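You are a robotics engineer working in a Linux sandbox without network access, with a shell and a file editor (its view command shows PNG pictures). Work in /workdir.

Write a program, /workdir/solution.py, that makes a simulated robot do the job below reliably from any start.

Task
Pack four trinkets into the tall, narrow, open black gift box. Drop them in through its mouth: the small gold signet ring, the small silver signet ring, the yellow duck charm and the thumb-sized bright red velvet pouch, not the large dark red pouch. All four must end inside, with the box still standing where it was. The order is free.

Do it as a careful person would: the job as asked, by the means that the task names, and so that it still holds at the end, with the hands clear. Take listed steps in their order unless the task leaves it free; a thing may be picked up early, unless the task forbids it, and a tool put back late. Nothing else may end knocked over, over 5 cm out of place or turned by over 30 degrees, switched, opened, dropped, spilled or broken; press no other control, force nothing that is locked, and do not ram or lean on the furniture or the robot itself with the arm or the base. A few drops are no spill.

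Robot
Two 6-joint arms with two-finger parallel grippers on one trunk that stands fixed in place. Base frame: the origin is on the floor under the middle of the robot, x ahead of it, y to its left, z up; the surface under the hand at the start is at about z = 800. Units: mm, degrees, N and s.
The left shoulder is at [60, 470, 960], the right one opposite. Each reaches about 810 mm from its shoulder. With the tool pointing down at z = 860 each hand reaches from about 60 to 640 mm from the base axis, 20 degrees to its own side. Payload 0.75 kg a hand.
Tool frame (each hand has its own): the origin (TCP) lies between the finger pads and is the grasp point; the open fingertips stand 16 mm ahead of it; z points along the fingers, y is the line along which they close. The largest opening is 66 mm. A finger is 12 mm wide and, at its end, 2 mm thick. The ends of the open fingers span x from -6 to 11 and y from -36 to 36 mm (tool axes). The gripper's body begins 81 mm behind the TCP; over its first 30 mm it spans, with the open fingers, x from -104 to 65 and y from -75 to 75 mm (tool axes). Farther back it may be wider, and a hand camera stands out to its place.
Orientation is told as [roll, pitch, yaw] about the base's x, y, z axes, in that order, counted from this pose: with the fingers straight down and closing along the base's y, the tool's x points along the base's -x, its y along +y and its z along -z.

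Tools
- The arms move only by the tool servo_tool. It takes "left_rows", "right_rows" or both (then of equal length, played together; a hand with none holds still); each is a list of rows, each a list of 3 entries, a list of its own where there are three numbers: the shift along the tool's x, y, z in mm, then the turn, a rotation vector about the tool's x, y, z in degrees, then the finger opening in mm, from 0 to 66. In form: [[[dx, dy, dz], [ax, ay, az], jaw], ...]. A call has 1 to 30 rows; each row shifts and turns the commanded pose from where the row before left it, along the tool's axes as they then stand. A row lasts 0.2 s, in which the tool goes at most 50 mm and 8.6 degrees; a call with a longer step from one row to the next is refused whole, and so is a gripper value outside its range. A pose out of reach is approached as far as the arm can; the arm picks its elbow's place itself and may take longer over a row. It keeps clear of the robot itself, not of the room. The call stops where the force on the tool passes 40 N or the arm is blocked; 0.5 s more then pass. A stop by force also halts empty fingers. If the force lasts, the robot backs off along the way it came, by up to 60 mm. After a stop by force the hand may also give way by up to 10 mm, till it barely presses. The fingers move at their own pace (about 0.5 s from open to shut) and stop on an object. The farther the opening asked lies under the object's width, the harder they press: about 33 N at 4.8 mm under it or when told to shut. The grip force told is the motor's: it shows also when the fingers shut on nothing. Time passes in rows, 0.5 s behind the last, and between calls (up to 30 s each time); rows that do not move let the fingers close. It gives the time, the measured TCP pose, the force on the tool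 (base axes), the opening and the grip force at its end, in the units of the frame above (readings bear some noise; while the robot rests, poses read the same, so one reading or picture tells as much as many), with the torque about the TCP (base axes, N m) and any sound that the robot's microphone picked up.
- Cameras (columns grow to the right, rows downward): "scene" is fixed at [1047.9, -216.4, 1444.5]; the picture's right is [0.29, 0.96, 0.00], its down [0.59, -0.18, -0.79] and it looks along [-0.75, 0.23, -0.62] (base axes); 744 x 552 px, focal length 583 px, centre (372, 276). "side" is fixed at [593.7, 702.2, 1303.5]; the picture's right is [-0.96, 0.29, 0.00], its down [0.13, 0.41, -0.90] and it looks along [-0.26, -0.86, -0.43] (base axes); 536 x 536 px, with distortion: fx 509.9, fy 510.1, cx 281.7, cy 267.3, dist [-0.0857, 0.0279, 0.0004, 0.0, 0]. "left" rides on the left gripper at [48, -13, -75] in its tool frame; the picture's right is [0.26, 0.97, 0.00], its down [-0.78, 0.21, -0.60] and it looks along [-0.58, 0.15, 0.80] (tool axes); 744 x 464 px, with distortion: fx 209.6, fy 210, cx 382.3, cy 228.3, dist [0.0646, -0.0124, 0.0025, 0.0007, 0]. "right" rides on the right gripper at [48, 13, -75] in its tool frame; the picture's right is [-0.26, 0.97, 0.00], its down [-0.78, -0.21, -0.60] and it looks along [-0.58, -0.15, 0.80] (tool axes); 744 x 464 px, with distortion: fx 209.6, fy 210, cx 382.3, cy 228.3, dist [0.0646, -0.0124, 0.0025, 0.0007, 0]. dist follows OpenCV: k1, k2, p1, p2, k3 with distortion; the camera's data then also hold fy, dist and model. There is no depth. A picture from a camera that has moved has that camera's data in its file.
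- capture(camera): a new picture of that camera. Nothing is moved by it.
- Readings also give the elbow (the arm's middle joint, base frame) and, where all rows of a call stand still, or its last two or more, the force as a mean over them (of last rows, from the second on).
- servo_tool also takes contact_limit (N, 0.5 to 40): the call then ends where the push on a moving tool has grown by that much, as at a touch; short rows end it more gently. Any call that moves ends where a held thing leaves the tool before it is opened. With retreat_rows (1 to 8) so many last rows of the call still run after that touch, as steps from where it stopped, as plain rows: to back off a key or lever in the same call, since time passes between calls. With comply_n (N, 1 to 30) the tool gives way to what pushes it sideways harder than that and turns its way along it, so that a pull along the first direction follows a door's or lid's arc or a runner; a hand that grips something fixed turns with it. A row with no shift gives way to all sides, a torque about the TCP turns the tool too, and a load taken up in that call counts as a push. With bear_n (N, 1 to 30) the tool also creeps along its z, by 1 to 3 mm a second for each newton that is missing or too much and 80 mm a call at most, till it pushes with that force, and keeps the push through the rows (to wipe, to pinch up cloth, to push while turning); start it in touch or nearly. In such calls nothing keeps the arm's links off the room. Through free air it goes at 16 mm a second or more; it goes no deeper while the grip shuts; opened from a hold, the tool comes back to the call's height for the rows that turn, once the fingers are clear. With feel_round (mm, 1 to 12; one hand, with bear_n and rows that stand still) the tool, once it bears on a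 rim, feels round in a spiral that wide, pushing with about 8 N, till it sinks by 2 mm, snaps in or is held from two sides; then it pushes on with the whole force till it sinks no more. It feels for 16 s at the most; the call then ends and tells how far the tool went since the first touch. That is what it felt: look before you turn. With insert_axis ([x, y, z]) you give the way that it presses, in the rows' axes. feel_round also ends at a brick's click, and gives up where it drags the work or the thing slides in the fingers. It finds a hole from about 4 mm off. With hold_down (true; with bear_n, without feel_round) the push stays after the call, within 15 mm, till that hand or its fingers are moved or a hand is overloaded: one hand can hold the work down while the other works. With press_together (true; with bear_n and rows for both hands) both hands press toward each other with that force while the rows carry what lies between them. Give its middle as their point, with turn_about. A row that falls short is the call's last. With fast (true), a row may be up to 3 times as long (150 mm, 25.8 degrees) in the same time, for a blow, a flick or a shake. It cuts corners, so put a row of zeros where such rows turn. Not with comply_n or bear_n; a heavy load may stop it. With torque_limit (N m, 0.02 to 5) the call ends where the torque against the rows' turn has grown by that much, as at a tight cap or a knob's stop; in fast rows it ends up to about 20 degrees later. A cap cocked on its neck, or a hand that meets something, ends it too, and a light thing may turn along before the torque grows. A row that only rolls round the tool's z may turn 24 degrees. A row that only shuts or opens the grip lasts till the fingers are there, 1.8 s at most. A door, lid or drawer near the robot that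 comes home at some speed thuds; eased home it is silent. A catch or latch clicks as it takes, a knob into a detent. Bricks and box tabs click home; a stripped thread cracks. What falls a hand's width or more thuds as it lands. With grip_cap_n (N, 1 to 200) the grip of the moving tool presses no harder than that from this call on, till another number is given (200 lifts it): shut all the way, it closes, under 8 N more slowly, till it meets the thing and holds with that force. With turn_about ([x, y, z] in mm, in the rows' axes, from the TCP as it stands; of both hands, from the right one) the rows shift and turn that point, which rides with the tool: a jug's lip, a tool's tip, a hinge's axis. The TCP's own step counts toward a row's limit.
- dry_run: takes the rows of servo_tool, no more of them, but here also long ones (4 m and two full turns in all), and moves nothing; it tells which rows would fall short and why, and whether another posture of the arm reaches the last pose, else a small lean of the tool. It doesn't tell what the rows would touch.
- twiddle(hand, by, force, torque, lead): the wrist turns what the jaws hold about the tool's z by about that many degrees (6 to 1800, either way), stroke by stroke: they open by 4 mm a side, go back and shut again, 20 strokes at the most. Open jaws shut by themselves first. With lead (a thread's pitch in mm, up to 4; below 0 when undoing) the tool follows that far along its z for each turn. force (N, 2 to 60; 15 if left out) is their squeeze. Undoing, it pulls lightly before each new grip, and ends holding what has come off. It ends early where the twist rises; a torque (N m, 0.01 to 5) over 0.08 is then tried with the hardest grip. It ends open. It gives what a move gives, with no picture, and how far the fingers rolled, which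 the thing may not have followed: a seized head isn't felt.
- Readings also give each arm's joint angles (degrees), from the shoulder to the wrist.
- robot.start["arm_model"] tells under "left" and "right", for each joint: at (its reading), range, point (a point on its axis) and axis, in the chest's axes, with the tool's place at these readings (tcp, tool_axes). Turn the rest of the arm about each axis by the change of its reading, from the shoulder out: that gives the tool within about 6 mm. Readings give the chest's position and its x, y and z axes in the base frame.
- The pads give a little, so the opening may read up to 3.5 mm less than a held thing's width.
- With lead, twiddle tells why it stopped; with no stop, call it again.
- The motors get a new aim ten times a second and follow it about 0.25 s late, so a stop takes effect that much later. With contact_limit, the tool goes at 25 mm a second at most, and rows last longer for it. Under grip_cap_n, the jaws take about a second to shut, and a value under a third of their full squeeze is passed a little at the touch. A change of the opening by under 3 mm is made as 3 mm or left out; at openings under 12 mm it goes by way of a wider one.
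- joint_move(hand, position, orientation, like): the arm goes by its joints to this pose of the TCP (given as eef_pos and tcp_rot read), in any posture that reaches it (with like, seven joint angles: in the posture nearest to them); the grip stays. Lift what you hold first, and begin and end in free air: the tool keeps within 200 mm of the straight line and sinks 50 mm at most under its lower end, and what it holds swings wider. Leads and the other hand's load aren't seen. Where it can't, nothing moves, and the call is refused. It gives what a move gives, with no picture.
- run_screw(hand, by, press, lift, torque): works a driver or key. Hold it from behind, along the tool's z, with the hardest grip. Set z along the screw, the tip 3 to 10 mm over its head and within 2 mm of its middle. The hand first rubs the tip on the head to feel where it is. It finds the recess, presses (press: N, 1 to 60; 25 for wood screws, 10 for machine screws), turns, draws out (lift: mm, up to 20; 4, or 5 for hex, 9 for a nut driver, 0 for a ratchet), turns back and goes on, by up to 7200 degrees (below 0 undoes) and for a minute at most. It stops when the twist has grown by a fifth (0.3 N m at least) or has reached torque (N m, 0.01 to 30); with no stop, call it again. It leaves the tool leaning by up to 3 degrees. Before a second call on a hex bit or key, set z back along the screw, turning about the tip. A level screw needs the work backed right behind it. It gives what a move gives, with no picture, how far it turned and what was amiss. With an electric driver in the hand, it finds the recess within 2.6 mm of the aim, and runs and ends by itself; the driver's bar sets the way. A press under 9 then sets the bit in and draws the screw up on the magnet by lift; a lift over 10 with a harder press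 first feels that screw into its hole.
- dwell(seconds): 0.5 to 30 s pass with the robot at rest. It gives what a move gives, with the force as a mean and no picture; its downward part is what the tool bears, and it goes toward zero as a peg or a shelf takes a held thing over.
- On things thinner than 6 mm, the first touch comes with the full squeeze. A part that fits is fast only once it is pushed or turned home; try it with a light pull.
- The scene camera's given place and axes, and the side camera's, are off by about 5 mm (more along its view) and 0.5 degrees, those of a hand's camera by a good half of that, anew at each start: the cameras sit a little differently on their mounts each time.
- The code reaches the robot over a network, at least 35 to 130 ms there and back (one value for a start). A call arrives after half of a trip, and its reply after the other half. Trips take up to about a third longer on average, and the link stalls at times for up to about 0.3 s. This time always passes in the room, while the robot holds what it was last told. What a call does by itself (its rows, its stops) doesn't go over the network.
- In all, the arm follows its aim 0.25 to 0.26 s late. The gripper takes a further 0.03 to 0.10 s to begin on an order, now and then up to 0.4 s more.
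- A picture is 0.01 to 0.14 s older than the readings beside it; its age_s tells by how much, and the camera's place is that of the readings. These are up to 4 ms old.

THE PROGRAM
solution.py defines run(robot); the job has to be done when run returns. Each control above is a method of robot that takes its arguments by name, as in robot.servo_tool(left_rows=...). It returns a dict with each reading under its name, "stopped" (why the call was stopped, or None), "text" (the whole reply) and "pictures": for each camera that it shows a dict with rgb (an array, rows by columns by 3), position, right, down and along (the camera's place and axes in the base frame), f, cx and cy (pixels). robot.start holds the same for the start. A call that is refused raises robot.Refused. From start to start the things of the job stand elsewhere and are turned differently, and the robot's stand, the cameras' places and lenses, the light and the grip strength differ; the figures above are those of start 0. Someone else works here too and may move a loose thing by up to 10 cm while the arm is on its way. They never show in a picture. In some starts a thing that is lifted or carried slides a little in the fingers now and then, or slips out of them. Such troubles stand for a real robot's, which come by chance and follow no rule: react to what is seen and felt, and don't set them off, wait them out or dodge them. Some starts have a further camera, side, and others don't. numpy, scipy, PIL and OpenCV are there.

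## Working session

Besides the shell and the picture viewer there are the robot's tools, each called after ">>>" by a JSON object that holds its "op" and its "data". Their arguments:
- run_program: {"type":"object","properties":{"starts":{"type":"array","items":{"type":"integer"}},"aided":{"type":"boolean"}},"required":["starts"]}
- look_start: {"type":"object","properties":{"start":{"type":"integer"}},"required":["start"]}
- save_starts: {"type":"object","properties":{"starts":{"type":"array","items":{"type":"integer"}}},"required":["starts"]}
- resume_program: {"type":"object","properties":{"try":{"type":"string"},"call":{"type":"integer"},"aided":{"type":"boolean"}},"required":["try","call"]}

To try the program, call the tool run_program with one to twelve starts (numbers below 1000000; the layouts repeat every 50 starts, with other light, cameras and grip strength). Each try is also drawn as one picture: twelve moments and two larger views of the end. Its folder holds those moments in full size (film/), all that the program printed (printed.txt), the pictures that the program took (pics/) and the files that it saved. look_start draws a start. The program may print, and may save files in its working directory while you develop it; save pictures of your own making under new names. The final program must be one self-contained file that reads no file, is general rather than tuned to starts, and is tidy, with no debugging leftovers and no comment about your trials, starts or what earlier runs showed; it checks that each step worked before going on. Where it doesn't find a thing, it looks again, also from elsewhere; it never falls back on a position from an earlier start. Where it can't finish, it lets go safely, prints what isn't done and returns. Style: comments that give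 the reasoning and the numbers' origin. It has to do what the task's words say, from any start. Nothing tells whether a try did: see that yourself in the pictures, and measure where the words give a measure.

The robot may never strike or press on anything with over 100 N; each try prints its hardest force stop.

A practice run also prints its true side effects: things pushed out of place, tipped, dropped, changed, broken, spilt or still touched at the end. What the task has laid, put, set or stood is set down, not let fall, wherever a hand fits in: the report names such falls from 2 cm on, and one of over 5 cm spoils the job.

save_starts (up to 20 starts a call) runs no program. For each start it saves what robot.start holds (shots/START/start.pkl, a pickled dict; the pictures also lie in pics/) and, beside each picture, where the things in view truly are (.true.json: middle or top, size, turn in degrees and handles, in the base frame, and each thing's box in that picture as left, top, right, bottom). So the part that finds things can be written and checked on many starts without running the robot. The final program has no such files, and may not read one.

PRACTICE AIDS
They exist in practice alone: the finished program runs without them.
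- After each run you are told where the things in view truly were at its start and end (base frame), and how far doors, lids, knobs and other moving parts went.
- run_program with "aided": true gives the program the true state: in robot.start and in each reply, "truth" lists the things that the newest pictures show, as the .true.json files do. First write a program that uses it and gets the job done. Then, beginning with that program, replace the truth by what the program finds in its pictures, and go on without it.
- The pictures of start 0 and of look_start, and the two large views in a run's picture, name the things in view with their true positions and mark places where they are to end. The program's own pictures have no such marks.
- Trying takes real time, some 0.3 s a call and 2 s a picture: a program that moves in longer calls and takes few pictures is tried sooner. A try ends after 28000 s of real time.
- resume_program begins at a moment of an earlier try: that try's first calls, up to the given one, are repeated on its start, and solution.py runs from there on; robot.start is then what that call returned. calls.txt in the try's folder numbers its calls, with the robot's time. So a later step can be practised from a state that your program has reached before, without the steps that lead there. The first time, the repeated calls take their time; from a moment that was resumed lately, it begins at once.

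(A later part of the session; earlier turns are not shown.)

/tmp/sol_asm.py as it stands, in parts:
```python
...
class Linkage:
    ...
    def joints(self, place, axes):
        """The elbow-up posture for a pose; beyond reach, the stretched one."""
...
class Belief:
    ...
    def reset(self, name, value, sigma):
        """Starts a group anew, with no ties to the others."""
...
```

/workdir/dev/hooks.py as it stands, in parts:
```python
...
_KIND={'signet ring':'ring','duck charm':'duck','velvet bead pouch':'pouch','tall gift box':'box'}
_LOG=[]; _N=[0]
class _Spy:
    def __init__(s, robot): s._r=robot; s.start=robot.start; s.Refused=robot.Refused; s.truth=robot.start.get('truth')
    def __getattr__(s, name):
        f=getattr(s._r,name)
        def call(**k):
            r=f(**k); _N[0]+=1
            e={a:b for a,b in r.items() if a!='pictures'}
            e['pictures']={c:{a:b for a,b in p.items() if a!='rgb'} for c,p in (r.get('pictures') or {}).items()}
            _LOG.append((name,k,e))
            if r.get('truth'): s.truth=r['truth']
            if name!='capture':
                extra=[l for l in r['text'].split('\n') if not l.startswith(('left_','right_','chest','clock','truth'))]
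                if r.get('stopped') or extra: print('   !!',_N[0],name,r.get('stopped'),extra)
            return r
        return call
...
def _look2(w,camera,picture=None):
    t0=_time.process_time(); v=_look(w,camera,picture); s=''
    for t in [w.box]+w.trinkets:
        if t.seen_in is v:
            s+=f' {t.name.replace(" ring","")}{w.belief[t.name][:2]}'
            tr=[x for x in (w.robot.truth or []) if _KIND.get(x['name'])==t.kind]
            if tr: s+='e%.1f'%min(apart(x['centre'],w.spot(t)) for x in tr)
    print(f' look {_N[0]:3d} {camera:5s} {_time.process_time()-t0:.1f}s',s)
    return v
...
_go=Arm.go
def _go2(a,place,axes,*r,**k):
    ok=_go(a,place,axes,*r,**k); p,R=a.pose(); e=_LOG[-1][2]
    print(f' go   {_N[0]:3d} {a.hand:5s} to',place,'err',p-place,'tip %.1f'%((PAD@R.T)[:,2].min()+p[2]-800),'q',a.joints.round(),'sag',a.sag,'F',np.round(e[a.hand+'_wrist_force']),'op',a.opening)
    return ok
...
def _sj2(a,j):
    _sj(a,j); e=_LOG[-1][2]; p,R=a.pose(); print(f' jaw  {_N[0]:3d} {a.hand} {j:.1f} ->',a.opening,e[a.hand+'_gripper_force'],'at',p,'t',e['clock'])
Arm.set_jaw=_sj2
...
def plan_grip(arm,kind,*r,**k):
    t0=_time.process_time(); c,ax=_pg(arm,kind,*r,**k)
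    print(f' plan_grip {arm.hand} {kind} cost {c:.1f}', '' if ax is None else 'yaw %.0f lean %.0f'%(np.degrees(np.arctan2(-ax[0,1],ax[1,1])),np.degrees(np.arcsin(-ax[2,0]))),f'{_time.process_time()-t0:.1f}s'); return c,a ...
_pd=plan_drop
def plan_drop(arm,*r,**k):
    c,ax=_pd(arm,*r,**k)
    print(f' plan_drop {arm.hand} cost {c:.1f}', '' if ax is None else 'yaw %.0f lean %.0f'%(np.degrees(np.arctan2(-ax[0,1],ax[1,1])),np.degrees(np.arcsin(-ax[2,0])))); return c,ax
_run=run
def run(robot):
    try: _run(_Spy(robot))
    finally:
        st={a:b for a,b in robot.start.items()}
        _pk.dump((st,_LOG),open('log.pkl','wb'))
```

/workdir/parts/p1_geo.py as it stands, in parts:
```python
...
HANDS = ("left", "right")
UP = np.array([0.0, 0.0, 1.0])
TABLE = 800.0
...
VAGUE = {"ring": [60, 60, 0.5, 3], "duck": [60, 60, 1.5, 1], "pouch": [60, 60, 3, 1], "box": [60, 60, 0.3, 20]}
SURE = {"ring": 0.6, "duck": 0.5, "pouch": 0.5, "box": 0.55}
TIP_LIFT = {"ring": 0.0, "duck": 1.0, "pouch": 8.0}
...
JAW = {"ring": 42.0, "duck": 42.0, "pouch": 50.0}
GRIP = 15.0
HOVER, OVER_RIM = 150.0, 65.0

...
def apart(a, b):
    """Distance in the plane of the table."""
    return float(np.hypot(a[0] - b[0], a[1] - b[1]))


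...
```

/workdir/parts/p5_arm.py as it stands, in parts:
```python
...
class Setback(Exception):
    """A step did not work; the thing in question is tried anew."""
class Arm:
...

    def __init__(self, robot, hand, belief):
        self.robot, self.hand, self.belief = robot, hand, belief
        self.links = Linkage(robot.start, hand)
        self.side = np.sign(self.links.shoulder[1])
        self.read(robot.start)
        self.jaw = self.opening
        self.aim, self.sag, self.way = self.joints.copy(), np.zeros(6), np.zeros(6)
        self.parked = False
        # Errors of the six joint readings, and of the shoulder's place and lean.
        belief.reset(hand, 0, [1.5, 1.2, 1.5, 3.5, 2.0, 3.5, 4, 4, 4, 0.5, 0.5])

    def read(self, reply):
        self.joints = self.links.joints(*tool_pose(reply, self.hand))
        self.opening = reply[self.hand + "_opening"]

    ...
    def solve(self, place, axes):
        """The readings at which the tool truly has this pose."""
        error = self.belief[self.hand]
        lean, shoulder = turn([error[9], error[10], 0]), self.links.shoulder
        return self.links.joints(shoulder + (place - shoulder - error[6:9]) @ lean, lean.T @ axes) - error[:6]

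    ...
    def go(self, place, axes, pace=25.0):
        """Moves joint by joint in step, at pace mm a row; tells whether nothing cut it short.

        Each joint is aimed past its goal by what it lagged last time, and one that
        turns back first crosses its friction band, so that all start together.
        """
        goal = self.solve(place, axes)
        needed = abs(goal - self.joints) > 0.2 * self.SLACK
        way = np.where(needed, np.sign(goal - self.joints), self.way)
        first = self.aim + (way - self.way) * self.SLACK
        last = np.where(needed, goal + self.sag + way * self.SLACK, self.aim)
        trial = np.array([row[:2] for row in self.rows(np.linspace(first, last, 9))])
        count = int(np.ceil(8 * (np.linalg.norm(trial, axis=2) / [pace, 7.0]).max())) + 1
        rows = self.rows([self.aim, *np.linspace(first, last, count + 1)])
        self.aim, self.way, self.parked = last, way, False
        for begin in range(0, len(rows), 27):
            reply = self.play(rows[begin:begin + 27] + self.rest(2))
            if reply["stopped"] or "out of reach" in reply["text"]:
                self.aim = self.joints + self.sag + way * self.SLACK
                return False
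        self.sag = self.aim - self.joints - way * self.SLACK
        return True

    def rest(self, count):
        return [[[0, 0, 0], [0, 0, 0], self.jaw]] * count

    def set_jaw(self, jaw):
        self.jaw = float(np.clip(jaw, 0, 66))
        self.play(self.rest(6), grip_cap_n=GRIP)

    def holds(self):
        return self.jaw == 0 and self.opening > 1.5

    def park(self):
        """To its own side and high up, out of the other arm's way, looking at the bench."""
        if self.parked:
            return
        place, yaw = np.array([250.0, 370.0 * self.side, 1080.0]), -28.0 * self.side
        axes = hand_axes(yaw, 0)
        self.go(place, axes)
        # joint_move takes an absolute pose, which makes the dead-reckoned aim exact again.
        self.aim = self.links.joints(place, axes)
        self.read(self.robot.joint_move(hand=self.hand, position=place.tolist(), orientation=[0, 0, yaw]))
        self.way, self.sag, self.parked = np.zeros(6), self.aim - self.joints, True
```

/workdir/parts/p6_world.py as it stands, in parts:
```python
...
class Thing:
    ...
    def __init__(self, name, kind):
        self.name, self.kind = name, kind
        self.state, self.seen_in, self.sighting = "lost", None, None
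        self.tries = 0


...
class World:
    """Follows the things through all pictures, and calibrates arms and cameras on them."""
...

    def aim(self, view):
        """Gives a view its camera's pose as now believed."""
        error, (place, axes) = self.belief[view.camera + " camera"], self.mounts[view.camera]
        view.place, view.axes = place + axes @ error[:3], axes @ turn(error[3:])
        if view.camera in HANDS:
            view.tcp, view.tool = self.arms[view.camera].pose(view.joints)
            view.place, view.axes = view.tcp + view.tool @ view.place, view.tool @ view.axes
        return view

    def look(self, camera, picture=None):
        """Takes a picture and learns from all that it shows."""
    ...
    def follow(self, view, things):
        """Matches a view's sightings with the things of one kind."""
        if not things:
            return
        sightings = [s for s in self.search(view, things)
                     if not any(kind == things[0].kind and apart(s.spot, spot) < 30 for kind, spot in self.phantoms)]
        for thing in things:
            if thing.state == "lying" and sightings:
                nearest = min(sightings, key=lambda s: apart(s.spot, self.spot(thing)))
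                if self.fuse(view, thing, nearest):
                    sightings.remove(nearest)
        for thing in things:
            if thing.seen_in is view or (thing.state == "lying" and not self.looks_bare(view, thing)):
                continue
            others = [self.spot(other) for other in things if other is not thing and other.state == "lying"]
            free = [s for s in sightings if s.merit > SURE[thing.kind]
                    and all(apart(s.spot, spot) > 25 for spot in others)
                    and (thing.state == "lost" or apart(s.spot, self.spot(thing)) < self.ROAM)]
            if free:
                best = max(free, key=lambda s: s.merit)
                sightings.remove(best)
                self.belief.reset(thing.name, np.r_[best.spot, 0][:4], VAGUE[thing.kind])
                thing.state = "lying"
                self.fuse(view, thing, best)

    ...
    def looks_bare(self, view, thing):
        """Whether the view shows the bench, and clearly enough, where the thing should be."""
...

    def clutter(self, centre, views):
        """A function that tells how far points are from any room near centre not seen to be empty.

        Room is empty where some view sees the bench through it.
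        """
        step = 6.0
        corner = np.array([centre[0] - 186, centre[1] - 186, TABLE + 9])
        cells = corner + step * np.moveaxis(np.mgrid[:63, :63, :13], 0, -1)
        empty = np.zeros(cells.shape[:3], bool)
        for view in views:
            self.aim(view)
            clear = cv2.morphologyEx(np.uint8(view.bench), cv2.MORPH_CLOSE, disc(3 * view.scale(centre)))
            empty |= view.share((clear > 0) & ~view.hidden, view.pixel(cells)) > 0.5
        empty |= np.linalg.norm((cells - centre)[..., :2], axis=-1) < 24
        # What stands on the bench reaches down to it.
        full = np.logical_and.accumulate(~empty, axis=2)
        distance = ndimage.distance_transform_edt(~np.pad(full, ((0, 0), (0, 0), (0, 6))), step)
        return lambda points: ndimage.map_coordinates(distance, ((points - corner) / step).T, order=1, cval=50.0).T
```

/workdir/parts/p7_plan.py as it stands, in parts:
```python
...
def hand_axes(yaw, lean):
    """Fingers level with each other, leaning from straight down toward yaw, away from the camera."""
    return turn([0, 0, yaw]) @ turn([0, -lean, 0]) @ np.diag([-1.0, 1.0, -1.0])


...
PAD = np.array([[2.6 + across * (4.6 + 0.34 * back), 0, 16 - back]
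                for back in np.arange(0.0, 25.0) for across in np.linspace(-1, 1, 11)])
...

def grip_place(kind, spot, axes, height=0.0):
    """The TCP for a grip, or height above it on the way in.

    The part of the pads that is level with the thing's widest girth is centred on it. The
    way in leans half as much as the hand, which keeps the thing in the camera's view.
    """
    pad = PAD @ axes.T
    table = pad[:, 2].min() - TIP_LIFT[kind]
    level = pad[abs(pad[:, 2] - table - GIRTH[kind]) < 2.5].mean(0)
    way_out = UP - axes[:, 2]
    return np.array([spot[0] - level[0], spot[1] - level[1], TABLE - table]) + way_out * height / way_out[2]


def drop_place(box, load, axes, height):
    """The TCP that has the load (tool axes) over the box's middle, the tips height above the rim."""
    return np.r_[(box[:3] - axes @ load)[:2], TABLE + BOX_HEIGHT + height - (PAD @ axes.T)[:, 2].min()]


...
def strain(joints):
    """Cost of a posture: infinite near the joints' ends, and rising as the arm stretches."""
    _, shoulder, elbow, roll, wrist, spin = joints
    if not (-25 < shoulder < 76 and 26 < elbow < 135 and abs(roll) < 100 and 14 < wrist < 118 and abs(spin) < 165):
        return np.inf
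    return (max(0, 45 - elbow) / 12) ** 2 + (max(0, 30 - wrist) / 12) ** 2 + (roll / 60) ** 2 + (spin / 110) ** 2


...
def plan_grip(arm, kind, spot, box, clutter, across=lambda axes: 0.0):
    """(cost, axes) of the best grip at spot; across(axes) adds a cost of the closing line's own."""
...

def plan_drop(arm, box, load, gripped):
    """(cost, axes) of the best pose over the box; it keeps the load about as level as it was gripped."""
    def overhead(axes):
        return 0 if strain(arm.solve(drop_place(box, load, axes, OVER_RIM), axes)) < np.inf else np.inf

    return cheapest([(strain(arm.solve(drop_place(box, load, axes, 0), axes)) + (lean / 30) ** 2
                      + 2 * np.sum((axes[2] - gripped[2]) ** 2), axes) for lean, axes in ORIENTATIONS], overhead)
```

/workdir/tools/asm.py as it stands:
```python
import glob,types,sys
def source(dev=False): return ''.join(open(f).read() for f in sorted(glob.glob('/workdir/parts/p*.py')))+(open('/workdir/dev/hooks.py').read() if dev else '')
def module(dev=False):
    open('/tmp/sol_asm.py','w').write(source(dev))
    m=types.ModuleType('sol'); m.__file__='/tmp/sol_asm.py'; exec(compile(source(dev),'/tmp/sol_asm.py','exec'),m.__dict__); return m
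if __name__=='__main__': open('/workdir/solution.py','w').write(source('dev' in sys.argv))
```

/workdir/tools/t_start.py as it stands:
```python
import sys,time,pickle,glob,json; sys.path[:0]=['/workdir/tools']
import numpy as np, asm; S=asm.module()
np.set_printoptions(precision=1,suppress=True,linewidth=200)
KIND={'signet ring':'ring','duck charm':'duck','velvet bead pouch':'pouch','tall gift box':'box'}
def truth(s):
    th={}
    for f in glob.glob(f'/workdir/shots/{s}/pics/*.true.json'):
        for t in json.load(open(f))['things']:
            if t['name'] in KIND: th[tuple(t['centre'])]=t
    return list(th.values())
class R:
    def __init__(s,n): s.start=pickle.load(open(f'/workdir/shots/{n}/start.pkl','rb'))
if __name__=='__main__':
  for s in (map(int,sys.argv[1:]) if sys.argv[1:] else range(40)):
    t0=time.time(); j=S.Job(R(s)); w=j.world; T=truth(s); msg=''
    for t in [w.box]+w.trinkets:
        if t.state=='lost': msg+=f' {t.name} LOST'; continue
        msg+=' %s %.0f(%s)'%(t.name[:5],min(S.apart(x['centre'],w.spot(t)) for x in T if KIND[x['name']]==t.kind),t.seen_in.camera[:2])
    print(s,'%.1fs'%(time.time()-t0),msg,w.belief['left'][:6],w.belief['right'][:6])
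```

View /workdir/view/a.jpg

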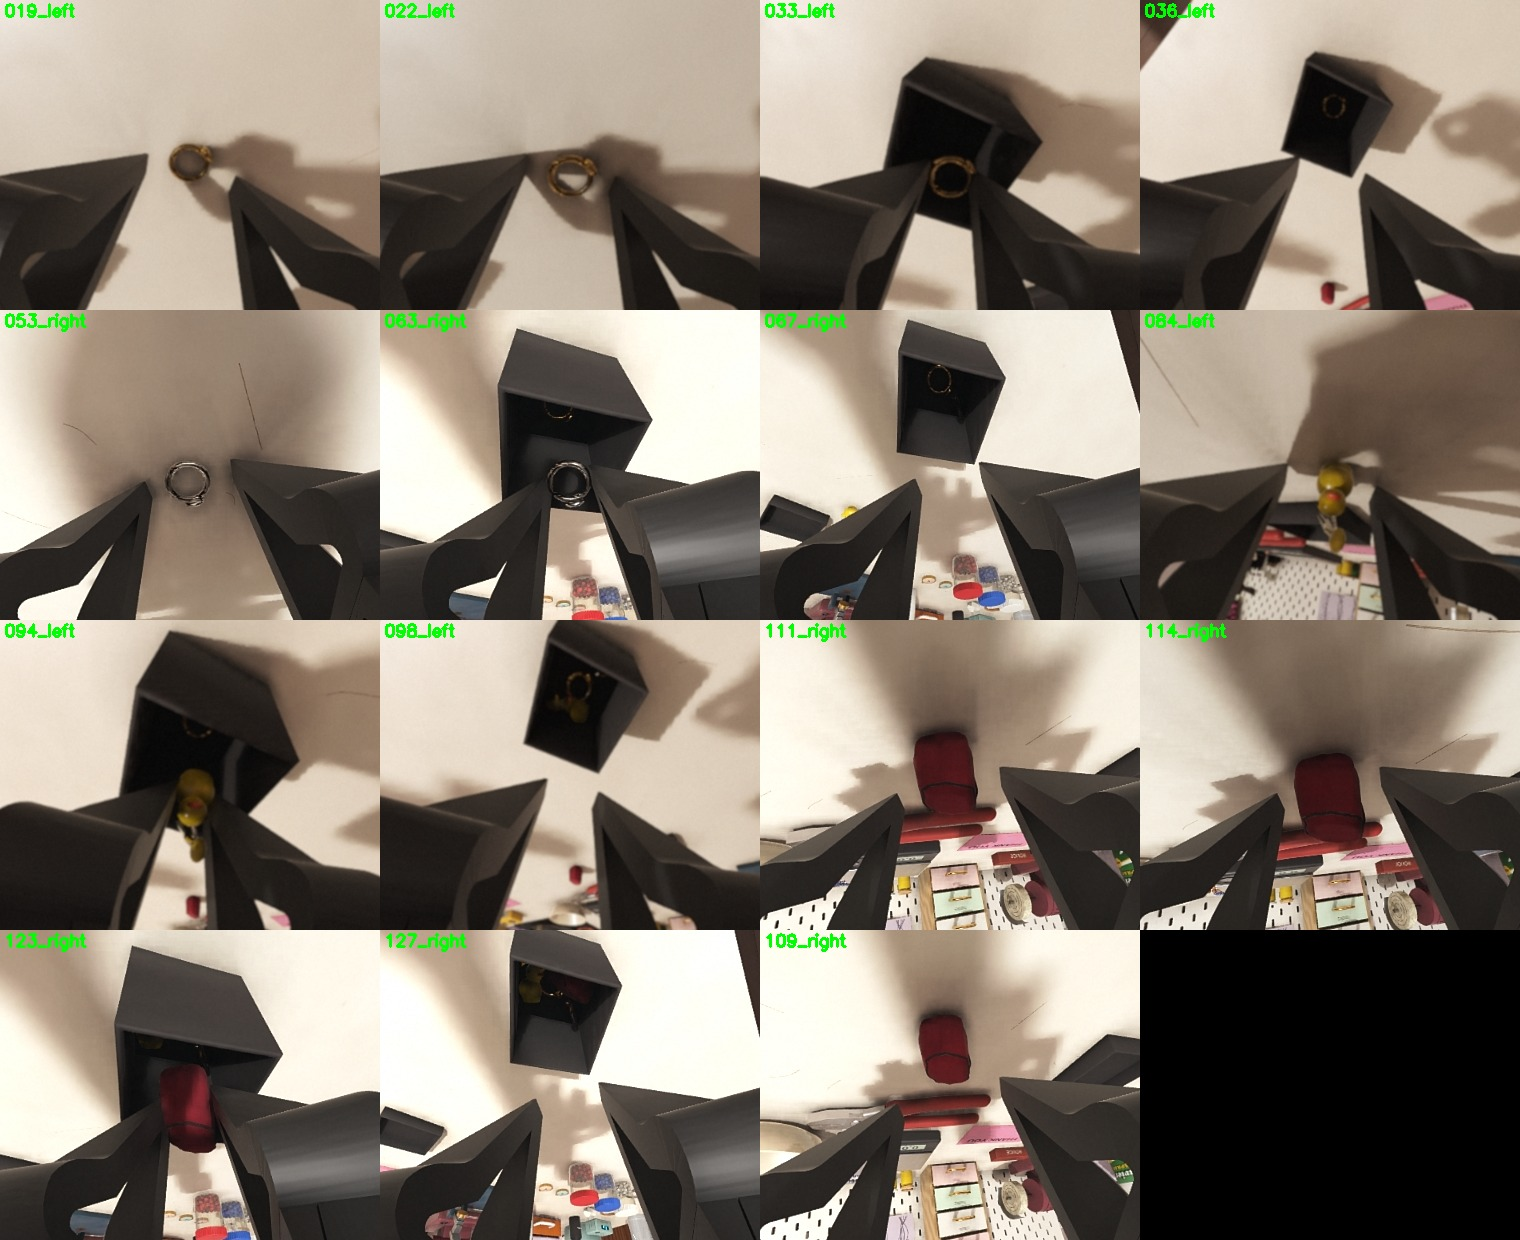

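```bash
cd /workdir && cat > parts/p8_job.py <<'EOF'


# ---------------------------------------------------------------- the job

class Job:
    """Finds, picks and drops one trinket after another, and tries again where a step fails."""

    TRIES = 6

    def __init__(self, robot):
        self.world = World(robot)
        self.arms = list(self.world.arms.values())
        for camera in self.world.fixed + list(HANDS):
            self.world.look(camera, robot.start["pictures"][camera])

    @property
    def box(self):
        return self.world.belief["box"]

    def open_work(self):
        return [thing for thing in self.world.trinkets if thing.state != "packed" and thing.tries < self.TRIES]

    def pack(self):
        self.overview()
        while self.open_work():
            thing = min(self.open_work(), key=lambda thing: (thing.state == "lost", thing.tries))
            thing.tries += 1
            try:
                self.deliver(thing)
            except Setback as setback:
                print(f"{thing.name}: {setback}")
            for arm in self.arms:
                self.rise(arm)
            if not self.open_work():
                # A last look over the bench would show anything that jumped out again.
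                self.overview()

    def overview(self):
        """Takes both arms out of the way and looks with every camera."""
        for arm in sorted(self.arms, key=lambda arm: -arm.pose()[0][1] * arm.side):
            arm.park()
        for camera in self.world.fixed + list(HANDS):
            self.world.look(camera)

    def give_way(self, arm):
        for other in self.arms:
            if other is not arm:
                other.park()

    def rise(self, arm):
        """Back up the way in, to the height at which the hand passes over everything near."""
        place, axes = arm.pose()
        missing = TABLE + HOVER - lowest_tip(place, axes)
        if missing > 25:
            arm.go(place + way_out(axes) * missing, axes, 15)

    def search(self, thing):
        """Looks for a lost thing from afar, then with a hand camera over one place after another."""
        world = self.world
        self.overview()
        places = [np.array([x, y, TABLE]) for x in (290, 450, 600) for y in (-280, -95, 95, 280)]
        if thing.seen_in:
            places.sort(key=lambda place: apart(place, thing.left_at))
            places.insert(0, thing.left_at)
        for place in places:
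            if thing.state != "lost":
                return
            arm = min(self.arms, key=lambda arm: apart(arm.links.shoulder, place))
            pose = plan_view(arm, place)
            if pose:
                self.give_way(arm)
                arm.jaw = 66.0
                arm.go(*pose)
                world.look(arm.hand)
        if thing.state == "lost":
            raise Setback(f"the {thing.name} is nowhere to be seen")

    def deliver(self, thing):
        world = self.world
        for wanted in (world.box, thing):
            if wanted.state == "lost":
                self.search(wanted)
        arm, axes, direct = self.choose(thing)
        self.give_way(arm)
        axes = self.pick(arm, thing, axes)
        origin = world.spot(thing)
        try:
            self.rise(arm)
            self.check_hold(arm, thing)
            if direct:
                self.drop(arm, thing, axes)
            else:
                self.set_down(arm, thing, *self.relay_spot(arm, thing, axes))
        finally:
            if thing.state == "held":
                self.rise(arm)
                self.set_down(arm, thing, origin, axes)

    def choose(self, thing):
        """(arm, grip axes, whether that arm also reaches the box) for the easiest way."""
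        spot = self.world.spot(thing)
        clutter = self.world.clutter(spot, self.world.latest.values())
        ways = []
        for arm in self.arms:
            cost, axes = plan_grip(arm, thing.kind, spot, self.box, clutter)
            if axes is not None:
                onward, _ = plan_drop(arm, self.box, (spot - grip_place(thing.kind, spot, axes)) @ axes, axes)
                ways.append((cost + min(onward, RELAY_COST), arm, axes, onward < RELAY_COST))
        if not ways:
            raise Setback("no arm can grip it there")
        return min(ways, key=lambda way: way[0])[1:]

    def descend(self, arm, target, axes, stations, check):
        """Down a line, target(height), with check() at each station; goes on only when in line."""
        for height, leeway in stations:
            for _ in range(4):
                arm.ease(target(height), axes)
                check(height)
                place = arm.pose()[0]
                above = place[2] - target(0)[2]
                if apart(place, target(above)) < leeway and above < height + 2 * leeway:
                    break
            else:
                raise Setback("the hand does not get in line")

    def pick(self, arm, thing, axes):
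        """Ends with the thing in the fingers, still on the bench; gives the grip's axes."""
        world, kind = self.world, thing.kind
        views, spot = list(world.latest.values()), world.spot(thing)

        def target(height):
            return grip_place(kind, world.spot(thing), axes, height)

        def check(height):
            views.append(world.look(arm.hand))
            if apart(world.spot(thing), spot) > 10 + height / 4:
                raise Setback("it has been moved")
            if height < 100 and not any(thing.seen_in is view for view in views[-2:]):
                if height > 30 or kind != "ring" and world.looks_bare(views[-1], thing):
                    world.lose(thing, spot)
                    raise Setback("it is not where it was seen")

        arm.jaw = JAW[kind]
        arm.go(target(HOVER), axes)
        check(HOVER)
        spot = world.spot(thing)
        _, axes = plan_grip(arm, kind, spot, self.box, world.clutter(spot, views))
        if axes is None:
            raise Setback("no room for a grip")
        arm.go(target(HOVER - 20), axes)
        self.descend(arm, target, axes, ((100, 6), (50, 4), (14, 2.5)), check)
        arm.ease(target(2), axes)
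        if kind == "ring":
            self.touch_bench(arm, target, axes)
        else:
            arm.go(target(0), axes, 5)
        world.look(arm.hand)
        arm.set_jaw(0)
        if not arm.holds():
            arm.set_jaw(JAW[kind])
            raise Setback("the fingers shut on nothing")
        place, gripped = arm.pose()
        thing.state, thing.load = "held", (world.spot(thing) - place) @ gripped * [1, 0, 1]
        return axes

    @staticmethod
    def touch_bench(arm, target, axes):
        """Sinks by 2.5 mm at a time till the fingertips stay behind, which is a push of a few N."""
        for _ in range(6):
            height = lowest_tip(*arm.pose()) - TABLE
            arm.go(target(height - 2.5), axes, 5)
            if height < 3 and lowest_tip(*arm.pose()) - TABLE > height - 0.8:
                return

    def check_hold(self, arm, thing):
        if not arm.holds():
            place = arm.pose()[0]
            arm.set_jaw(66)
            self.world.lose(thing, place)
            self.world.look(arm.hand)
            raise Setback("it slipped out of the fingers")

    def drop(self, arm, thing, gripped):
        world = self.world
        for _ in range(3):
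            box = self.box
            _, axes = plan_drop(arm, box, thing.load, gripped)
            if axes is None:
                raise Setback("the box is out of this arm's reach")
            arm.go(drop_place(box, thing.load, axes, OVER_RIM), axes, 20)
            self.check_hold(arm, thing)
            for camera in [arm.hand] + world.fixed:
                if world.look(camera) is world.box.seen_in:
                    break
            if apart(self.box, box) < 20:
                break

        def target(height):
            return drop_place(self.box, thing.load, axes, height)

        def check(_):
            self.check_hold(arm, thing)
            if world.look(arm.hand) is not world.box.seen_in or apart(self.box, box) > 25:
                raise Setback("the box is not under the hand")

        self.descend(arm, target, axes, ((25, 4), (-2, 4)), check)
        arm.set_jaw(arm.opening + 10)
        thing.state = "packed"
        arm.go(target(OVER_RIM), axes, 12)
        world.look(arm.hand)

    def relay_spot(self, arm, thing, gripped):
        """(spot, axes) to stand the thing on bare bench, as upright as it was, for the other arm."""
        world, other = self.world, next(other for other in self.arms if other is not arm)
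        middle = np.array([420.0, 0.0, world.spot(thing)[2]])
        clutter = world.clutter(middle, world.latest.values(), spare=0)
        spots = [middle + [x, y, 0] for x in range(-140, 141, 20) for y in range(-140, 141, 20)]
        neighbours = [world.spot(each) for each in [world.box] + world.trinkets if each.state == "lying"]
        spots = [spot for spot in spots if all(apart(spot, near) > 100 for near in neighbours)
                 and clutter(spot[None] * [1, 1, 0] + (TABLE + 10) * UP)[0] > 45]
        for spot in sorted(spots, key=lambda spot: apart(spot, middle))[:40]:
            cost, axes = plan_grip(arm, thing.kind, spot, self.box, clutter,
                                   lambda axes: 0 if np.allclose(axes[2], gripped[2]) else np.inf)
            if cost + plan_grip(other, thing.kind, spot, self.box, clutter)[0] < RELAY_COST:
                return spot, axes
        raise Setback("no free place to hand it over")

    def set_down(self, arm, thing, spot, axes):
        def target(height):
            return grip_place(thing.kind, spot, axes, height)

        arm.go(target(HOVER), axes, 20)
        for height in (100, 40, -1):
            self.check_hold(arm, thing)
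            self.world.look(arm.hand)
            arm.ease(target(height), axes)
        arm.set_jaw(JAW[thing.kind])
        self.world.adopt(thing, spot)


def run(robot):
    job = Job(robot)
    job.pack()
    missing = [thing.name for thing in job.world.trinkets if thing.state != "packed"]
    print("Not in the box: " + ", ".join(missing) if missing else "All four trinkets are in the box.")
EOF
python3 - <<'EOF'
def sub(p,*pairs):
    p='/workdir/'+p; s=open(p).read()
    for a,b in pairs:
        assert s.count(a)==1,(p,a,s.count(a)); s=s.replace(a,b)
    open(p,'w').write(s)
open('/workdir/tools/ed.py','w').write('''def sub(p,*pairs):
    p='/workdir/'+p; s=open(p).read()
    for a,b in pairs:
        assert s.count(a)==1,(p,a,s.count(a)); s=s.replace(a,b)
    open(p,'w').write(s)
''')
sub('parts/p1_geo.py',('GRIP = 15.0','GRIP = 15.0\nRELAY_COST = 12.0'),('"ring": 0.6,','"ring": 0.72,'))
sub('parts/p7_plan.py',('''def grip_place(''','''def lowest_tip(place, axes):
    return place[2] + (PAD @ axes[2]).min()


def way_out(axes):
    """The way in and out, per mm of height. It leans half as much as the hand, which keeps its end in view."""
    return (UP - axes[:, 2]) / (1 - axes[2, 2])


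def grip_place('''),('''centred on it. The
    way in leans half as much as the hand, which keeps the thing in the camera's view.
''','''centred on it.
'''),('''    way_out = UP - axes[:, 2]
''',''),('way_out * height / way_out[2]','way_out(axes) * height'),
('''def plan_drop(''','''def plan_view(arm, spot):
    """(place, axes) from which the hand camera sees spot clear of the fingers, 230 mm away; or None."""
    toward = spot - arm.links.shoulder
    for lean in range(10, 60, 5):
        axes = hand_axes(np.degrees(np.arctan2(toward[1], toward[0])), lean)
        place = np.r_[spot[:2], TABLE] - axes @ [30, 0, 150]
        place[2] = max(place[2], TABLE + HOVER + 10)
        if strain(arm.solve(place, axes)) < np.inf:
            return place, axes
    return None


def plan_drop('''))
sub('parts/p6_world.py',('''        self.tries = 0
''','''        self.tries, self.load, self.left_at = 0, None, None
'''),('''    def aim(self, view):''','''    def adopt(self, thing, spot):
        self.belief.reset(thing.name, np.r_[spot, 0][:4], VAGUE[thing.kind])
        thing.state = "lying"

    def lose(self, thing, near):
        thing.state, thing.left_at = "lost", np.array(near)

    def aim(self, view):'''),('''                self.belief.reset(thing.name, np.r_[best.spot, 0][:4], VAGUE[thing.kind])
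                thing.state = "lying"
''','''                self.adopt(thing, best.spot)
'''),('def clutter(self, centre, views):','def clutter(self, centre, views, spare=24):'),('axis=-1) < 24','axis=-1) < spare'))
sub('parts/p5_arm.py',('''        needed = abs(goal - self.joints) > 0.2 * self.SLACK
''','''        needed = ((goal - self.joints) * self.way > 0) | (abs(goal - self.joints) > self.TURN_BACK)
'''),('''
    def __init__(self, robot, hand, belief):''','''    # For less than this a joint is not turned back: crossing the band is less exact than that.
    TURN_BACK = np.array([0.1, 0.5, 0.3, 0.3, 0.3, 0.5])

    def __init__(self, robot, hand, belief):'''),('''    def rest(self, count):''','''    def ease(self, place, axes):
        """Goes in ever shorter legs, so that each makes good what the one before missed."""
        for share in (0.55, 0.7, 1.0):
            here = self.pose()[0]
            self.go(here + share * (place - here), axes, 10)

    def rest(self, count):'''),('''        place, yaw = np.array([250.0, 370.0 * self.side, 1080.0]), -28.0 * self.side
        axes = hand_axes(yaw, 0)''','''        place, yaw, lean = np.array([330.0, 330.0 * self.side, 1080.0]), -35.0 * self.side, 30.0
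        axes = hand_axes(yaw, lean)'''),('orientation=[0, 0, yaw]','orientation=[0, -lean, yaw]'))
sub('dev/hooks.py',("('left_','right_','chest','clock','truth')","('left','right','chest','clock','truth')"),
('''    t0=_time.process_time(); v=_look''','''    _EV.append(('look',_N[0],camera,{h:(a.jaw,a.opening) for h,a in w.arms.items()},{t.name:t.state for t in w.trinkets},w.robot.truth))
    t0=_time.process_time(); v=_look'''),('_LOG=[];','_LOG=[]; _EV=[];'),('(st,_LOG)','(st,_LOG,_EV)'),
('''    ok=_go(a,place,axes,*r,**k);''','''    q0=a.joints.copy(); ok=_go(a,place,axes,*r,**k); _EV.append(('go',_N[0],a.hand,q0,a.joints.copy(),a.aim.copy(),a.way.copy(),ok));'''),
("print(f' go   {_N","_print(f' go   {_N"),("print(f' look {","_print(f' look {"),("print(f' jaw ","_print(f' jaw "),("print(f' plan_grip","_print(f' plan_grip"),("print(f' plan_drop","_print(f' plan_drop"),
("class _Spy:","_TXT=[]; _P=print\ndef _print(*a): _TXT.append(' '.join(map(str,a)))\ndef print(*a): _print('>>',*a); _P(*a)\nclass _Spy:"),
("        st={a:b","        open('trace.txt','w').write('\\n'.join(_TXT))\n        st={a:b"))
EOF
cat > tools/t_plan.py <<'EOF'
import sys; sys.path[:0]=['/workdir/tools']
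from t_start import *
def yl(ax): return '%.0f/%.0f'%(np.degrees(np.arctan2(-ax[0,1],ax[1,1])),np.degrees(np.arcsin(-ax[2,0])))
for s in (map(int,sys.argv[1:]) if sys.argv[1:] else range(40)):
    j=S.Job(R(s)); w=j.world; msg=''
    for t in w.trinkets:
        if t.state=='lost': msg+=' | LOST'; continue
        try: arm,ax,direct=j.choose(t)
        except S.Setback as e: msg+=f' | {t.kind} NONE'; continue
        sp=w.spot(t); c,_=S.plan_grip(arm,t.kind,sp,j.box,w.clutter(sp,w.latest.values())); c2,a2=S.plan_drop(arm,j.box,(sp-S.grip_place(t.kind,sp,ax))@ax,ax)
        msg+=f' | {t.kind[0]} {arm.hand[0]} {c:.1f} {yl(ax)} > {c2:.1f} {yl(a2) if a2 is not None else ""}'+('' if direct else ' RELAY')
    print(s,msg)
EOF
python3 tools/t_plan.py
```

```text
0  | r l 0.0 -40/-1 > 0.1 -50/7 | r r 0.0 40/-1 > 0.6 60/15 | d l 2.6 -40/39 > 0.6 -50/15 | p r 1.8 30/31 > 0.5 60/19
1  | r r 0.9 -10/15 > 0.1 40/7 | r r 3.3 20/43 > 0.7 50/15 | d l 0.1 -30/7 > 1.4 -50/31 | p r 1.6 80/19 > 0.1 40/7
2  | r l 0.1 -50/7 > 0.0 -40/3 | r l 2.9 -60/39 > 0.6 -40/15 | d l 0.1 -20/7 > 0.0 -40/3 | p r 0.8 30/19 > 3.9 60/51
3  | r l 0.2 -40/-1 > 0.0 -50/-1 | r r 0.0 50/-1 > 2.6 70/35 | d l 0.9 -30/23 > 0.2 -50/7 | p r 0.4 40/15 > 2.1 70/39
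4  | r l 2.6 -80/35 > 1.4 -60/35 | r r 0.7 60/19 > 0.1 50/7 | d l 1.2 -40/27 > 1.4 -60/35 | p r 0.0 30/-1 > 0.0 50/-1
5  | r r 0.0 30/-1 > 0.0 50/-1 | r l 0.0 -50/-1 > 1.5 -60/27 | d l 1.9 -40/31 > 1.1 -60/31 | p r 0.1 40/7 > 0.0 50/3
6  | r r 0.2 50/11 > 1.4 50/31 | r l 0.0 -30/-1 > 0.7 -50/19 | d l 0.6 -30/15 > 0.5 -50/19 | p r 0.6 40/19 > 1.4 50/31
7  | r r 1.1 60/23 > 0.2 40/7 | r r 0.0 60/-1 > 0.0 40/-1 | d l 0.4 -30/15 > 2.9 -60/43 | p r 0.0 30/-1 > 0.0 40/-1
8  | r l 0.0 -40/-1 > 2.2 -50/35 | r l 0.2 -60/11 > 1.7 -50/35 | d l 2.9 -30/39 > 1.5 -50/35 | p r 0.2 20/11 > 1.7 40/35
9  | r l 0.0 -40/-1 > 0.7 -50/19 | r r 0.0 30/-1 > 1.3 50/27 | d l 0.6 -40/19 > 0.4 -50/19 | p r 0.2 30/11 > 1.0 50/27
10  | r r 1.1 60/23 > 0.2 40/7 | r r 0.0 40/-1 > 0.0 40/-1 | d l 1.0 -40/23 > 5.2 -60/55 | p r 0.1 50/-1 > 0.0 40/-1
11  | r l 0.0 -30/-1 > 0.0 -50/3 | r r 0.0 50/-1 > 0.9 60/19 | d l 0.6 -20/19 > 0.1 -50/7 | p r 3.4 40/43 > 0.8 50/23
12  | r l 0.0 -40/-1 > 0.2 -60/11 | r l 0.4 -60/15 > 0.1 -60/11 | d l 0.4 -40/15 > 0.1 -60/11 | p r 0.0 30/3 > 0.0 50/3
13  | r l 0.9 50/-1 > 0.0 -50/-1 | r l 0.0 -30/-1 > 0.0 -50/-1 | d l 0.0 -30/-1 > 0.0 -50/-1 | p r 1.2 30/27 > 1.5 60/35
14  | r r 0.1 50/7 > 0.0 40/3 | r r 0.0 60/-1 > 0.0 40/-1 | d r 8.3 50/51 > 1.0 40/19 | p r 0.0 20/-1 > 0.0 40/-1
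15  | r l 0.6 -60/19 > 0.4 -40/19 | r l 1.3 -110/19 > 0.4 -40/15 | d l 1.4 -60/27 > 0.4 -40/19 | p r 0.0 20/-1 > 2.2 50/35
16  | r r 0.0 30/-1 > 0.2 50/7 | r l 0.0 -50/-1 > 0.6 -50/19 | d l 2.2 -60/31 > 0.5 -50/19 | p r 0.1 30/7 > 0.1 50/11
17  | r r 0.0 40/-1 > 0.5 50/15 | r l 0.5 -100/7 > 0.1 -50/7 | d l 0.4 -40/15 > 0.1 -50/7 | p r 1.3 40/27 > 0.4 60/19
18  | r l 0.0 -40/-1 > 0.0 -50/-1 | r r 0.0 50/-1 > 1.0 60/23 | d l 0.0 -20/-1 > 0.0 -50/-1 | p r 4.1 100/39 > 0.8 60/23
19  | r l 0.0 -40/-1 > 2.0 -50/31 | r r 0.0 40/-1 > 0.2 40/11 | d l 2.4 -70/31 > 1.4 -50/35 | p r 0.8 50/19 > 0.2 40/11
20  | r l 0.0 -50/-1 > 0.0 -50/3 | r l 0.2 -20/3 > 0.0 -50/3 | d l 0.0 -40/-1 > 0.0 -50/3 | p r 0.4 40/15 > 0.3 60/15
21  | r l 0.0 -60/3 > 1.2 -60/27 | r r 0.0 60/-1 > 0.1 50/7 | d l 0.4 -40/15 > 1.0 -50/27 | p r 0.9 30/23 > 0.2 50/7
22  | r l 0.0 -50/-1 > 0.3 -60/11 | r l 0.8 -110/15 > 0.2 -60/11 | d l 0.6 -30/19 > 0.2 -60/11 | p r 0.0 30/-1 > 0.0 60/-1
23  | r l 0.0 -40/-1 > 0.5 -50/15 | r r 0.0 40/3 > 0.3 60/15 | d l 2.0 -40/35 > 0.6 -50/19 | p r 0.0 30/-1 > 0.4 60/15
24  | r l 0.0 -40/-1 > 1.5 -50/27 | r r 0.0 30/-1 > 0.4 50/15 | d l 1.5 -40/27 > 1.1 -50/31 | p r 0.4 40/15 > 0.3 50/15
25  | r r 0.0 60/-1 > 0.1 50/3 | r l 0.2 -90/7 > 0.5 -60/19 | d l 1.3 -30/27 > 0.5 -60/19 | p r 1.4 30/27 > 0.3 50/11
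26  | r l 0.0 -40/-1 > 0.4 -50/15 | r r 0.0 30/-1 > 0.5 50/15 | d l 0.4 -40/15 > 0.3 -50/15 | p r 3.4 30/39 > 0.6 50/19
27  | r r 0.4 20/7 > 0.0 50/3 | r r 0.1 40/-5 > 0.0 50/-1 | d l 0.6 -40/19 > 0.3 -60/15 | p r 0.0 20/-1 > 0.0 50/-1
28  | r l 0.9 -70/23 > 0.3 -50/15 | r l 0.2 -10/-1 > 0.4 -50/15 | d l 1.1 30/19 > 0.3 -50/15 | p r 2.0 30/35 > 1.1 50/31
29  | r l 0.0 -20/3 > 2.7 -50/39 | r r 0.0 50/-1 > 0.3 40/11 | d l 1.1 -40/23 > 2.2 -50/39 | p r 0.4 30/15 > 0.2 40/11
30  | r r 0.0 60/-1 > 0.1 50/7 | r r 0.4 60/15 > 0.1 50/7 | d l 0.9 -40/23 > 2.7 -50/43 | p r 1.0 60/23 > 0.2 50/7
31  | r r 0.5 110/7 > 0.0 50/3 | r l 0.0 -40/-5 > 0.5 -60/15 | d l 0.0 -20/3 > 0.4 -60/15 | p r 0.6 20/19 > 0.1 50/7
32  | r l 1.5 -60/27 > 0.3 -40/11 | r l 0.0 -20/-1 > 0.0 -40/3 | d l 0.8 -20/19 > 0.1 -40/7 | p r 1.6 40/31 > 3.8 50/51
33  | r r 0.0 50/-1 > 0.0 50/3 | r l 0.0 -40/-1 > 1.0 -60/23 | d l 0.8 -30/23 > 0.7 -60/23 | p r 0.3 30/11 > 0.0 50/3
34  | r l 0.6 -10/-13 > 0.8 -60/15 | r r 0.0 50/-1 > 0.0 50/-1 | d l 1.0 -30/23 > 0.4 -60/15 | p r 6.6 40/23 > 0.2 50/7
35  | r l 0.0 -60/-1 > 0.0 -60/-1 | r r 0.0 40/-1 > 0.2 60/11 | d l 0.0 -30/3 > 0.0 -60/3 | p r 0.2 30/11 > 0.1 60/11
36  | r l 0.0 -30/-1 > 0.0 -60/-1 | r r 0.0 50/-1 > 0.0 60/-1 | d l 0.3 -30/11 > 0.0 -60/3 | p r 0.0 30/-1 > 0.0 60/-1
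37  | r r 0.0 30/-1 > 1.1 50/23 | r r 0.4 60/11 > 0.8 50/23 | d l 0.8 -30/19 > 1.2 -50/31 | p r 0.6 40/19 > 0.8 50/23
38  | r l 0.4 -20/-13 > 2.1 -50/27 | r r 0.0 50/-1 > 0.0 50/3 | d l 1.1 -30/23 > 1.1 -50/31 | p l 1.0 -40/23 > 1.1 -50/31
39  | r l 0.0 -40/-1 > 0.8 -50/19 | r r 0.1 60/3 > 0.2 50/7 | d l 0.0 -30/-1 > 0.9 -50/19 | p r 2.1 60/27 > 0.3 50/11
```

```bash
cd /workdir && python3 tools/asm.py dev
```

```text
(no output)
```

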